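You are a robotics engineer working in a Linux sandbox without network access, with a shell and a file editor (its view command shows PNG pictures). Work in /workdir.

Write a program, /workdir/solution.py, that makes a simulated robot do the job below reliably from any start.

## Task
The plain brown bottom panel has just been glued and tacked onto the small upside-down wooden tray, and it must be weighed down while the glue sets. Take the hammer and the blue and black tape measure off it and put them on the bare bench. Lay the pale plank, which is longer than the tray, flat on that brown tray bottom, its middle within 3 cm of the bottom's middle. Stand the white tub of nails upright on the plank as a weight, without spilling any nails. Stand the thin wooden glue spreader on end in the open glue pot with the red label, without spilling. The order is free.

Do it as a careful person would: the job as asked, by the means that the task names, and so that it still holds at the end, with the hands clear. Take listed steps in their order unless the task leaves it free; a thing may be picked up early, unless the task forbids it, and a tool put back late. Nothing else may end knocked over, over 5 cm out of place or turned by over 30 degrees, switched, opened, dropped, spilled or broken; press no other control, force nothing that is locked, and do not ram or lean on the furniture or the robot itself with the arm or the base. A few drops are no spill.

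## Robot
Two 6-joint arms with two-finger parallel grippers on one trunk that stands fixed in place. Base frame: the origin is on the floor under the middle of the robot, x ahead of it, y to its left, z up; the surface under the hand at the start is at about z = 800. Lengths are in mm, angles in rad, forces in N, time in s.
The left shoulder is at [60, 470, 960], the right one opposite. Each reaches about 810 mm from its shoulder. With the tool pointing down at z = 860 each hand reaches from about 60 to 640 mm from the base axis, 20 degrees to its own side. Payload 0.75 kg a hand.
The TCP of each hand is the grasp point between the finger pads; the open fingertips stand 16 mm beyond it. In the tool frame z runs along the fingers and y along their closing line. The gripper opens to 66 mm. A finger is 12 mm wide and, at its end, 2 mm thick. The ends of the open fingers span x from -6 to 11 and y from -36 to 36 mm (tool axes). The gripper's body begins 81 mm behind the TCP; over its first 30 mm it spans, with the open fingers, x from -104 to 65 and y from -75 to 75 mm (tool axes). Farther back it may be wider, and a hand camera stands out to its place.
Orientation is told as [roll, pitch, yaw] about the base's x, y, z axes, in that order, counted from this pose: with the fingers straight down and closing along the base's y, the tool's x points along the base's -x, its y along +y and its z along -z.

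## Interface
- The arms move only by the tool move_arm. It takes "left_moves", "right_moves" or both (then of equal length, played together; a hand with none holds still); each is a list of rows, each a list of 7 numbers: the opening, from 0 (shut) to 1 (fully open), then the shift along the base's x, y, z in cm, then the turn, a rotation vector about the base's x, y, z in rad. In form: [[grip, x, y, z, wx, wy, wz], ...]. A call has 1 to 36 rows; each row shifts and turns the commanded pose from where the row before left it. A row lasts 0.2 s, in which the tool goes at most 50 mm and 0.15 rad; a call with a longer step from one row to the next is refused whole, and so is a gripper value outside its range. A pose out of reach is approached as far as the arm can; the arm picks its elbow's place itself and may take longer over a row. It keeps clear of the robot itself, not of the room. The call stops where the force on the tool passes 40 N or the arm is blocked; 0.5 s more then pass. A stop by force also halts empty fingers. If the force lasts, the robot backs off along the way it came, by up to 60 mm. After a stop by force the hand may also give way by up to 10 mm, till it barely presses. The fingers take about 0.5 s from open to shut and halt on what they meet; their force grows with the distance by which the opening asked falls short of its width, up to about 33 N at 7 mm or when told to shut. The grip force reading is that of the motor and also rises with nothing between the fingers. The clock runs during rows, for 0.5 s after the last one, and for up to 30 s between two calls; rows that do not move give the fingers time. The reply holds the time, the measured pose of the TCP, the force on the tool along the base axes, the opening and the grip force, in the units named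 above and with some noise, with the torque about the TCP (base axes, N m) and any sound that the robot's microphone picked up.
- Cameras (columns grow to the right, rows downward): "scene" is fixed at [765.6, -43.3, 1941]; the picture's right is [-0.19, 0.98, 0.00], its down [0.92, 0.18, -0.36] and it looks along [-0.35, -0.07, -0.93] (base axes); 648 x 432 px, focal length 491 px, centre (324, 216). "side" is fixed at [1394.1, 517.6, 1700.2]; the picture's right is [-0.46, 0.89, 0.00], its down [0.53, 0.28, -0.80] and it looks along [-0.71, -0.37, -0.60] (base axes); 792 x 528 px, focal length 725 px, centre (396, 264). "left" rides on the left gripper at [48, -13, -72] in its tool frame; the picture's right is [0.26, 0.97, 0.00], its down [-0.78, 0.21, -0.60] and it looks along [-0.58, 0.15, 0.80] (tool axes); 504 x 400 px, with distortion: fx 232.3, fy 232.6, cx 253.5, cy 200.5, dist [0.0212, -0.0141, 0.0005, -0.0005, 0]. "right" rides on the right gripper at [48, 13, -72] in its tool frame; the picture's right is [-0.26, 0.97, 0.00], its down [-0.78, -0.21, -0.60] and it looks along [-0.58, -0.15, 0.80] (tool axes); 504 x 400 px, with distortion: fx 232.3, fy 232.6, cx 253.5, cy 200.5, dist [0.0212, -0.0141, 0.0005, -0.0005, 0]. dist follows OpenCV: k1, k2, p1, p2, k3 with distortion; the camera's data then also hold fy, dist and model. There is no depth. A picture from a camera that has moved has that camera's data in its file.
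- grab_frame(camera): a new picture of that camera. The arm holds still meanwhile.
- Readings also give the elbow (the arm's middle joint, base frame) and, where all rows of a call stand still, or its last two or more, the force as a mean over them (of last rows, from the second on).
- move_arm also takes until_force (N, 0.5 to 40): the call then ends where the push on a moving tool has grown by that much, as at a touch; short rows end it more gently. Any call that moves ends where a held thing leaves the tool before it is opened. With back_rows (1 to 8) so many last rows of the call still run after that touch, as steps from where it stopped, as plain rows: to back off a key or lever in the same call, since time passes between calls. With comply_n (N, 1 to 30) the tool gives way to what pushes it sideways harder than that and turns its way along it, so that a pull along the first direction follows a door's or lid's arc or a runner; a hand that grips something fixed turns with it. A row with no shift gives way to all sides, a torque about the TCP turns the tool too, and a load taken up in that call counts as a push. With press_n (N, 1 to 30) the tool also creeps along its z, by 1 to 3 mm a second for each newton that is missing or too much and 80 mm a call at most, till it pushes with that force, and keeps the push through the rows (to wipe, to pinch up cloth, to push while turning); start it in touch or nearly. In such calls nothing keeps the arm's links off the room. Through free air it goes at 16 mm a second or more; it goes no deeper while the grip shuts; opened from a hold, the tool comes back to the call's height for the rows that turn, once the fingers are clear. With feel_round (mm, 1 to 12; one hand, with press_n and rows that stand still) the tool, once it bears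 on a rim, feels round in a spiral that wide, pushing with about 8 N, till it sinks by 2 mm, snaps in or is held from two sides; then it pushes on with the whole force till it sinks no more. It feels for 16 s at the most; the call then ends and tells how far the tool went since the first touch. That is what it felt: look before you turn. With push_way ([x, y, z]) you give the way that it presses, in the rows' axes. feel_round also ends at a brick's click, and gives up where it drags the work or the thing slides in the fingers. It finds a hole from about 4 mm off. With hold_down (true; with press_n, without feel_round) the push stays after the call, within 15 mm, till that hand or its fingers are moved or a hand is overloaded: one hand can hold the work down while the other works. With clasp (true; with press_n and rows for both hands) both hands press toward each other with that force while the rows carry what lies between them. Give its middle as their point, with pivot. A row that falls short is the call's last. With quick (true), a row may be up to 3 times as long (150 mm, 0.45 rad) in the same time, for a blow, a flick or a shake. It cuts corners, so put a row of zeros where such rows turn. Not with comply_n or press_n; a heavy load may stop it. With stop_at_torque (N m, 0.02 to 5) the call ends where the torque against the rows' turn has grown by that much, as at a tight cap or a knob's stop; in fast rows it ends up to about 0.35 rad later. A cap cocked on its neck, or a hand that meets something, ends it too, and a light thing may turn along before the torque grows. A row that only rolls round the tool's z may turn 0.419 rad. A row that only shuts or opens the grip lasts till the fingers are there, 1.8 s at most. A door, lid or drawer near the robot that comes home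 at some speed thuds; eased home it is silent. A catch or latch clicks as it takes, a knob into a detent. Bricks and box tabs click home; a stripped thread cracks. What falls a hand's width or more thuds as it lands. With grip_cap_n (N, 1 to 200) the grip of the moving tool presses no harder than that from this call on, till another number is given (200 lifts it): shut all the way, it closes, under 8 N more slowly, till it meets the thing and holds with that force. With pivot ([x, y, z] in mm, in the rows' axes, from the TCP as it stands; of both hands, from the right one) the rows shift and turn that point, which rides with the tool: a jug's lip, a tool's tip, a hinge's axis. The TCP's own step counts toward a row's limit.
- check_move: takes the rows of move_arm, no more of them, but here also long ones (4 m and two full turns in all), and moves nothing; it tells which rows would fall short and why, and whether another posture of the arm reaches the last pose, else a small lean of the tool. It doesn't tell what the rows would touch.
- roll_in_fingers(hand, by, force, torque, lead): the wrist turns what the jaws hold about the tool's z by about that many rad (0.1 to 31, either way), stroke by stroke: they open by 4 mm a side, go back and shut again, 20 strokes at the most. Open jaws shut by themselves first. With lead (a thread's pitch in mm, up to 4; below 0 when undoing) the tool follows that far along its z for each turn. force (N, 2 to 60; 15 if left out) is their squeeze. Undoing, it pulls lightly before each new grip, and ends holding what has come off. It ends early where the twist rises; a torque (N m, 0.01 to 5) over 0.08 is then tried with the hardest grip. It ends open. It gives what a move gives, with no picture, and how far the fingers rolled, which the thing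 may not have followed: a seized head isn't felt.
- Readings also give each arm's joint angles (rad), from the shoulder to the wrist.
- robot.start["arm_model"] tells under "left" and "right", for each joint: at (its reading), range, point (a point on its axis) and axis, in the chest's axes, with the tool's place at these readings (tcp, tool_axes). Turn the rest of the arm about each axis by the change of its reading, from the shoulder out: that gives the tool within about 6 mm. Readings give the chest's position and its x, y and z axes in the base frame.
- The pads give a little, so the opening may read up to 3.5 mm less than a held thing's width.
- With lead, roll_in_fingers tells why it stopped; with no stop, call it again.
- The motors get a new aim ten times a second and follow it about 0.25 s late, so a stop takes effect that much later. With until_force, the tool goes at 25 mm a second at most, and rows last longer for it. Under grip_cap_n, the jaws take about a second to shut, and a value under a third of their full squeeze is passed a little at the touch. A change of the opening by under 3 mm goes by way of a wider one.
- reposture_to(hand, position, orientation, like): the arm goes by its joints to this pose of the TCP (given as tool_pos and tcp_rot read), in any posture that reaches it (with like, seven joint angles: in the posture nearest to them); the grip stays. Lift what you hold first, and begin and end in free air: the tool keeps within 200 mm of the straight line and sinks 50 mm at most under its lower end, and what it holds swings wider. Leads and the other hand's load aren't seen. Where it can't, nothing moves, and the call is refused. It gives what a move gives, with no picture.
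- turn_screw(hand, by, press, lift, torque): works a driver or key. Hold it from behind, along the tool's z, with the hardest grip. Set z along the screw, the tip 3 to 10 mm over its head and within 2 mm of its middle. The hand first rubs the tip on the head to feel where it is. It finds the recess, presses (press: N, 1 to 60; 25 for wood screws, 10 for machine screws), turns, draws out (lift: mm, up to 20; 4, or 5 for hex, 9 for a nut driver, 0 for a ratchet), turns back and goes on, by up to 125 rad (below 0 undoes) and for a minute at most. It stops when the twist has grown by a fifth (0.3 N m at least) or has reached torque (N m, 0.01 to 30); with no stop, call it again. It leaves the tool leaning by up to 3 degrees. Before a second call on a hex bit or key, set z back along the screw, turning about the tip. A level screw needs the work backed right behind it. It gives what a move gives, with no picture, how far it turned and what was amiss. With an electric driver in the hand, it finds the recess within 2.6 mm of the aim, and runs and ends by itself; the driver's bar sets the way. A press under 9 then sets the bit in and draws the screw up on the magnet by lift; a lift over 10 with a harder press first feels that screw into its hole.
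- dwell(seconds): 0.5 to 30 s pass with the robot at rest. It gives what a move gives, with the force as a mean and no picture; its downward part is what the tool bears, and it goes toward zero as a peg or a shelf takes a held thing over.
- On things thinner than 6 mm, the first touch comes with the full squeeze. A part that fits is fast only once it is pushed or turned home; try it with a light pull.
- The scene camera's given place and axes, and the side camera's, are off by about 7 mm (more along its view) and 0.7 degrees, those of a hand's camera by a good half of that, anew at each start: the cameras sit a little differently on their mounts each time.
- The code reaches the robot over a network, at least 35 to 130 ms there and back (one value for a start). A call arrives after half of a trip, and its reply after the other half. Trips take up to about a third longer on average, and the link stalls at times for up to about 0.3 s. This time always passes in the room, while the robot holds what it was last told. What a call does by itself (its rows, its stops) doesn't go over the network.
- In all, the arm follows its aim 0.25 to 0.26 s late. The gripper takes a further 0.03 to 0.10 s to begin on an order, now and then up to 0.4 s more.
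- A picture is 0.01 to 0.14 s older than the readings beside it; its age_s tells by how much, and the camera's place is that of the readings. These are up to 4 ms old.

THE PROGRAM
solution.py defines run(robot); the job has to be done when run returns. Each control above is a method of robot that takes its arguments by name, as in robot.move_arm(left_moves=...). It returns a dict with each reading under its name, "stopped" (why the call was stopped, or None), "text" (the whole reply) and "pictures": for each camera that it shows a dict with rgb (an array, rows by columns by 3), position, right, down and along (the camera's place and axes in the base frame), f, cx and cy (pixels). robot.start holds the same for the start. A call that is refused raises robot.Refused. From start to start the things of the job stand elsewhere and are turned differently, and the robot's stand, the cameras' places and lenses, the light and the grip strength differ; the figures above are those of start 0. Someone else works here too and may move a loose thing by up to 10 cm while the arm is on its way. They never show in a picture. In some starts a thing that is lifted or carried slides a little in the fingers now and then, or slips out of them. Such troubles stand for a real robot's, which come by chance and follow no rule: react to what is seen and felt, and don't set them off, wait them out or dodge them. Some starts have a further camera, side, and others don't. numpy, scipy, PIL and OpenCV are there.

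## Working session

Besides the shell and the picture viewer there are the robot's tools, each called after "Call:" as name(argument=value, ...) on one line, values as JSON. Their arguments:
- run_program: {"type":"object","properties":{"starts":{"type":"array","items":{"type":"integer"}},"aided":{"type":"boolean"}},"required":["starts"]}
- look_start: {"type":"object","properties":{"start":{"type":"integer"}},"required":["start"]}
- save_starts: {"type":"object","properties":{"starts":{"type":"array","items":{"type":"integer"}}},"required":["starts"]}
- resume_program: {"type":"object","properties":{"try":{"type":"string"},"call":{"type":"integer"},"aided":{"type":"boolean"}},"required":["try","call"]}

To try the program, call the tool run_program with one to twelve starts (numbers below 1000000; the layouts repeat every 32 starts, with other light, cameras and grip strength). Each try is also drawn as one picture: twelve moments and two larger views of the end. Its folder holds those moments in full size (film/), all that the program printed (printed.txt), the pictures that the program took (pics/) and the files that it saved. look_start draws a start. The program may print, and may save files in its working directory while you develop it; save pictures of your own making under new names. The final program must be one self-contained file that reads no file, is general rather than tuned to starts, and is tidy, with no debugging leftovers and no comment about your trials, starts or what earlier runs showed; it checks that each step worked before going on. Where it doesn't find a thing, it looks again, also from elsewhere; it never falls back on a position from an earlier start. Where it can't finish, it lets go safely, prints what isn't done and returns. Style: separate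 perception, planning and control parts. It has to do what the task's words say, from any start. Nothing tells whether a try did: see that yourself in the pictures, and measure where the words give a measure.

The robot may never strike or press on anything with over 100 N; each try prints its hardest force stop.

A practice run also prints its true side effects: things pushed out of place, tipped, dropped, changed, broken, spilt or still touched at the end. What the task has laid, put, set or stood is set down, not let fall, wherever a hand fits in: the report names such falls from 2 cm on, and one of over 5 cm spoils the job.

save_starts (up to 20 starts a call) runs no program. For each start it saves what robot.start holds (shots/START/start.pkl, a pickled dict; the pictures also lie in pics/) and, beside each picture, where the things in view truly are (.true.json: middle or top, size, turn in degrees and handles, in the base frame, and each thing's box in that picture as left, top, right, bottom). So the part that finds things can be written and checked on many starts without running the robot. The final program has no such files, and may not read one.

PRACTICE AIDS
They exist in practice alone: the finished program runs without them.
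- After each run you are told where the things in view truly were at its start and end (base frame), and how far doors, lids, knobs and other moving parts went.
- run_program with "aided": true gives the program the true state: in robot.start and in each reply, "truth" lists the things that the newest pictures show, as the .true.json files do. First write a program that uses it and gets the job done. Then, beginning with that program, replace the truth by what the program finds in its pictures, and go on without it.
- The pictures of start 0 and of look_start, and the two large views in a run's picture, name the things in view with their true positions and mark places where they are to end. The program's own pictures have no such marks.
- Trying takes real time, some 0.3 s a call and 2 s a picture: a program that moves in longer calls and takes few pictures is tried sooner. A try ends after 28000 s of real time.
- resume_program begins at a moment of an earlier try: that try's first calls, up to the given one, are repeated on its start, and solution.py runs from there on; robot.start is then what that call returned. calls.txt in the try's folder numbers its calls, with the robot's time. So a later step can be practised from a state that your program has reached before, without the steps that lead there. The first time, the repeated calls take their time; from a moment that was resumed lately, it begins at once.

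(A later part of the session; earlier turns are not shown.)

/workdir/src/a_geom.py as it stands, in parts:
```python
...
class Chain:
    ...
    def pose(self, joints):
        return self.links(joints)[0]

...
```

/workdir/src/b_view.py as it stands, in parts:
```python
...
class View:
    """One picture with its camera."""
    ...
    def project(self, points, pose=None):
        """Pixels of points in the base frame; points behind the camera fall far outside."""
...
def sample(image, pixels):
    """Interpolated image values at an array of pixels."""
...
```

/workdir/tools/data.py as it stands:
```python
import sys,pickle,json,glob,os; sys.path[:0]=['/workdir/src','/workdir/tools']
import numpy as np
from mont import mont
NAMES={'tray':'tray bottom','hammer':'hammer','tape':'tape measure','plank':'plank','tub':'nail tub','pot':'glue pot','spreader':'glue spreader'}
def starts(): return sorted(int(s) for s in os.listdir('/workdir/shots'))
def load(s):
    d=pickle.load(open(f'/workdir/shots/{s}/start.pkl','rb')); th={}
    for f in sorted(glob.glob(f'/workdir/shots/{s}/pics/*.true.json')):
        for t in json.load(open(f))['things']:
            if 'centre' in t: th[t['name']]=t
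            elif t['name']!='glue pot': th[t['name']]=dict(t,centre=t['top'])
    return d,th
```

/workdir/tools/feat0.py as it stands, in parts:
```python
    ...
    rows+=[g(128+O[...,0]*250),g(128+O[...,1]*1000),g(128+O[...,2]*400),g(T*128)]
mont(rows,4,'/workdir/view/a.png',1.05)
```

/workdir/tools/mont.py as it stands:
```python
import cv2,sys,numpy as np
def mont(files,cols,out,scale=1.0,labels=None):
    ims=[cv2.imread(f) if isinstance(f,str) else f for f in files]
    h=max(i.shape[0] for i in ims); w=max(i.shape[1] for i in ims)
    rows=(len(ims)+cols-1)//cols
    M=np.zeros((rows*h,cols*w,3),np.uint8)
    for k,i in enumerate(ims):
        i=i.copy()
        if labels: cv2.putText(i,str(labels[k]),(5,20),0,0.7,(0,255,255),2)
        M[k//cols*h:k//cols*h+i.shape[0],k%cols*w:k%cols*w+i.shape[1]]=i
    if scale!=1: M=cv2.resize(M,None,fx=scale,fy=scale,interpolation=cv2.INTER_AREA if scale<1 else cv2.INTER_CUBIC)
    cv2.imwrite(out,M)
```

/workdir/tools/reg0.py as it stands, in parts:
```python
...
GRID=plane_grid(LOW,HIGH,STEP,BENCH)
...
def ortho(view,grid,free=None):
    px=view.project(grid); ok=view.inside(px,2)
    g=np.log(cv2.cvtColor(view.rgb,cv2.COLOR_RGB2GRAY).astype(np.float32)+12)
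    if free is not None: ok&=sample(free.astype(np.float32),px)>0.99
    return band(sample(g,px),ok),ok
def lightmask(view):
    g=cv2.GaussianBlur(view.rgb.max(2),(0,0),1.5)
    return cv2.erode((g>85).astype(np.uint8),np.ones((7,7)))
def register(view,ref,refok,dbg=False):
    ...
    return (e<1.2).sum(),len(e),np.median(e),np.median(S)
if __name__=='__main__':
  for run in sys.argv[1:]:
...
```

```bash
cd /workdir/tools; cat > meas.py <<'E'
from data import *
from reg0 import *
log=pickle.load(open('/workdir/runs/010_start17/log.pkl','rb')); V=[]
for e in log:
    if e['kind']!='pic': continue
    v=View(e['r']['pictures'][e['cam']])
    if e['cam']=='scene': ref,refok=ortho(v,GRID,lightmask(v)); sc=v; continue
    if not V and e['cam']=='side': side=v; continue
    if len(V)<16: print(len(V),register(v,ref,refok))
    V.append(v)
pickle.dump((sc,V),open('/tmp/V.pkl','wb'))
E
python3 meas.py; cat > meas2.py <<'E'
from data import *
from b_view import *
sc,V=pickle.load(open('/tmp/V.pkl','rb'))
def cut(v,o,u,w,ru,rw,label,k=3.0):
    a,b=np.meshgrid(np.arange(*ru,1/k),np.arange(*rw,1/k)); P=np.array(o)+a[...,None]*np.array(u)+b[...,None]*np.array(w)
    im=np.ascontiguousarray(sample(v.rgb,v.project(P))[...,::-1])
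    for t in range(-(-ru[0]//10)*10,ru[1],10):
        x=int((t-ru[0])*k)
        for r in range(-(-rw[0]//10)*10,rw[1],10): cv2.circle(im,(x,int((r-rw[0])*k)),1,(255,0,255) if t%50 or r%50 else (255,255,0),-1)
        if t%20==0: cv2.putText(im,str(t),(x-10,12),0,.4,(0,0,255),1)
    for r in range(-(-rw[0]//20)*20,rw[1],20): cv2.putText(im,str(r),(0,int((r-rw[0])*k)+4),0,.4,(0,0,255),1)
    cv2.putText(im,label,(40,im.shape[0]-8),0,.5,(0,255,0),1)
    return im
X,Y,Z=np.eye(3)
if __name__=='__main__':
  ims=[cut(V[5],(510,-68,863),Y,X,(-180,140),(-90,90),'ham z863 v5',2.9),cut(sc,(510,-68,852),Y,X,(-180,140),(-90,90),'tray scene',2.9),cut(V[4],(510,-68,863),Y,X,(-180,140),(-90,90),'ham v4',2.9),
  cut(V[13],(359,474,806),[.819,.574,0],[.574,-.819,0],(-160,160),(-45,45),'spr',2.9)]
  ims[3]=np.vstack([ims[3],cut(V[15],(359,474,806),[.819,.574,0],[.574,-.819,0],(-160,160),(-45,45),'spr15',2.9)])
  mont(ims,2,'/workdir/view/a.png')
E
python3 meas2.py
```

```text
0 (np.int64(196), 272, np.float64(0.3083279399739156), np.float32(0.958176))
1 (np.int64(9), 52, np.float64(2.1425323041504454), np.float32(0.81047213))
2 (np.int64(77), 173, np.float64(1.404881217903313), np.float32(0.9606264))
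3 (np.int64(102), 115, np.float64(0.14167479935576527), np.float32(0.9449099))
4 (np.int64(235), 247, np.float64(0.09161144555197465), np.float32(0.97810364))
5 (np.int64(164), 180, np.float64(0.13022781518734705), np.float32(0.9526757))
6 (np.int64(179), 228, np.float64(0.17206910905399958), np.float32(0.9600843))
7 (np.int64(89), 112, np.float64(0.29423674085646856), np.float32(0.9618801))
8 (np.int64(343), 399, np.float64(0.17822297115536442), np.float32(0.9606882))
9 (np.int64(198), 219, np.float64(0.2087241731333997), np.float32(0.9556268))
10 (np.int64(244), 261, np.float64(0.16313388106379959), np.float32(0.9779811))
11 (np.int64(236), 263, np.float64(0.15187173580099708), np.float32(0.97222066))
12 (np.int64(180), 193, np.float64(0.1156032141919026), np.float32(0.9754768))
13 (np.int64(419), 474, np.float64(0.24945026898366468), np.float32(0.9703157))
14 (np.int64(294), 329, np.float64(0.24943386393040629), np.float32(0.96898204))
15 (np.int64(258), 277, np.float64(0.1951963820033741), np.float32(0.97168547))
```

View /workdir/view/a.png

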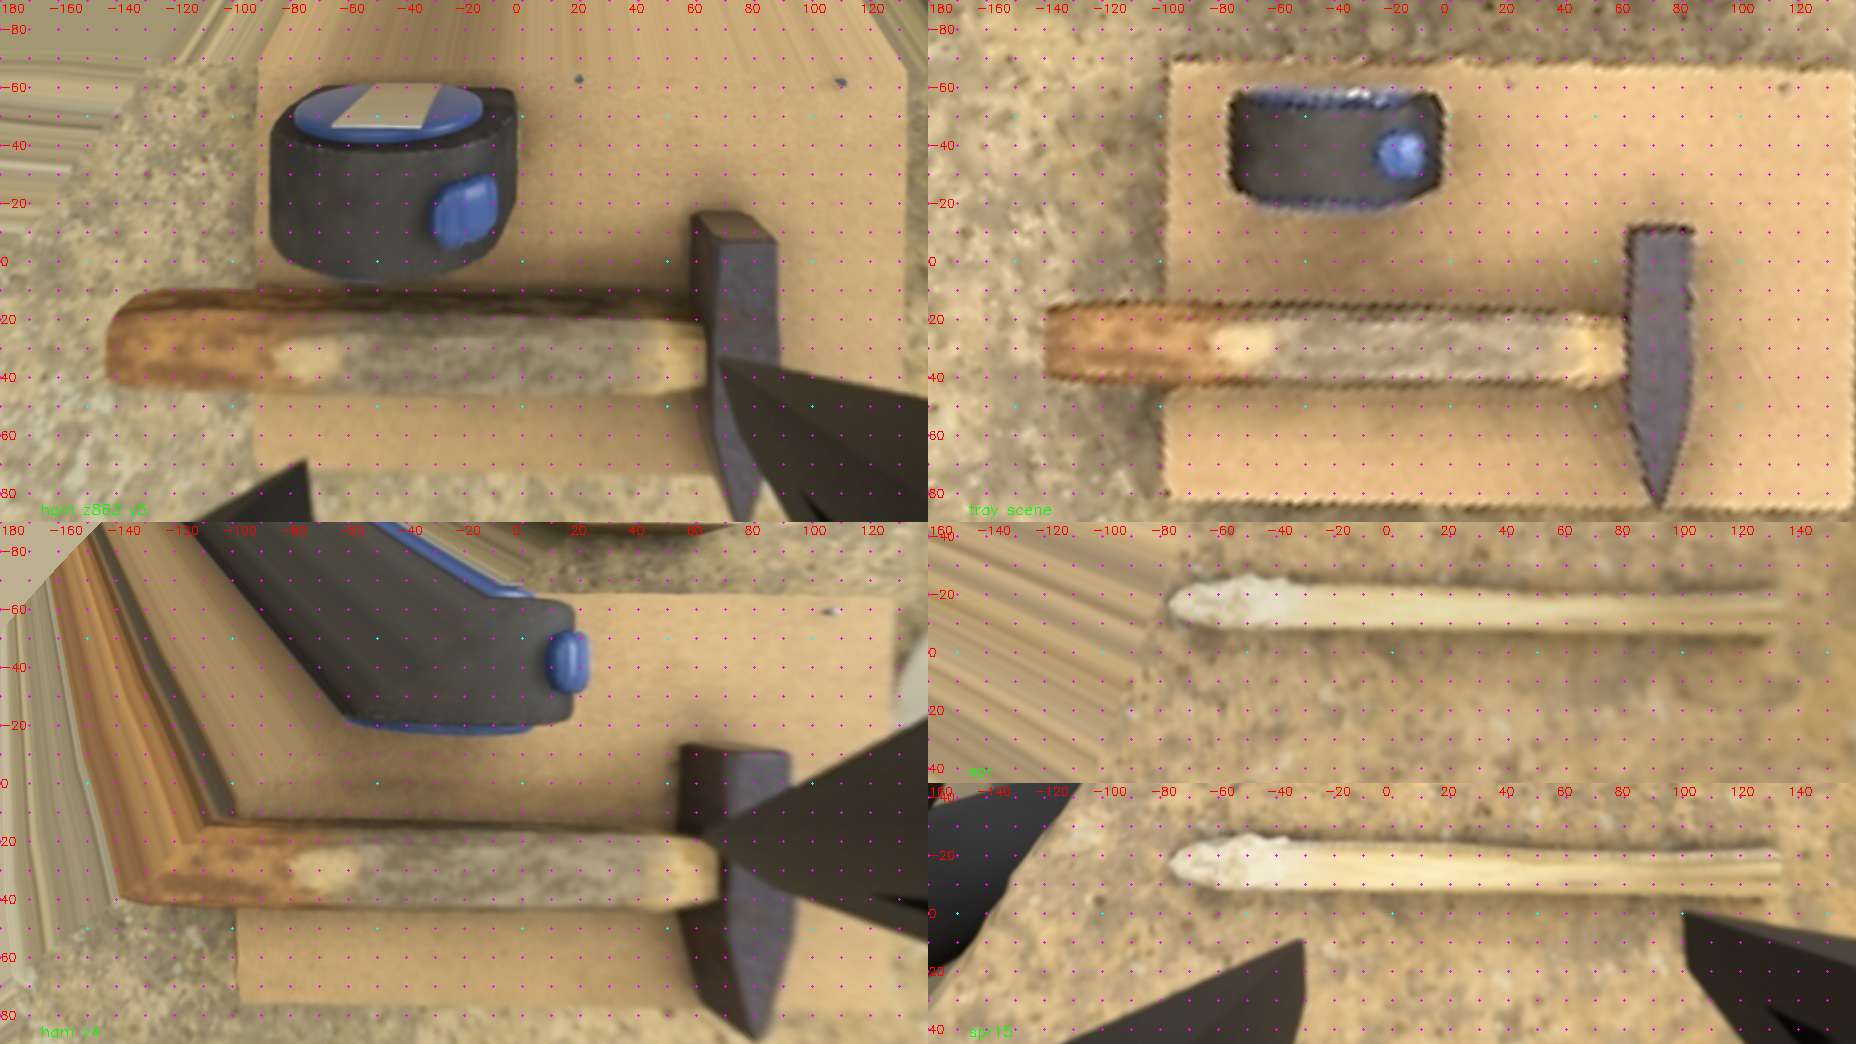

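```bash
cd /workdir/tools; cat > meas3.py <<'E'
from meas2 import *
def side(v,c,ru,rw,label,k=3.0):
    d=np.array(c)-v.pose[:3,3]; d[2]=0; d/=np.linalg.norm(d); u=np.cross(d,Z)
    return cut(v,c,u,-Z,ru,rw,label+f' cam {v.pose[:3,3].round()}',k)
tub=np.array((483+14,169+18,800.))
ims=[cut(V[8],tub+55*Z,Y,X,(-100,100),(-90,90),'rim v8'),cut(V[9],tub+55*Z,Y,X,(-100,100),(-90,90),'rim v9'),cut(V[9],tub+18*Z,Y,X,(-100,100),(-90,90),'z18 v9'),
cut(V[8],tub+18*Z,Y,X,(-100,100),(-90,90),'z18 v8'),side(V[15],tub,(-100,100),(-110,70),'tub15'),cut(V[10],tub,Y,X,(-100,100),(-90,90),'z0 v10'),
cut(V[0],(460+8-18,-128+19,852),Y,-Z,(-100,100),(-110,70),'tape side'),side(V[12],(261+14,148+26,800),(-100,100),(-150,30),'pot12'),cut(V[11],(261+14,148+26,916),Y,X,(-100,100),(-90,90),'pot rim')]
mont(ims,3,'/workdir/view/a.png')
E
python3 meas3.py
```

```text
(no output)
```

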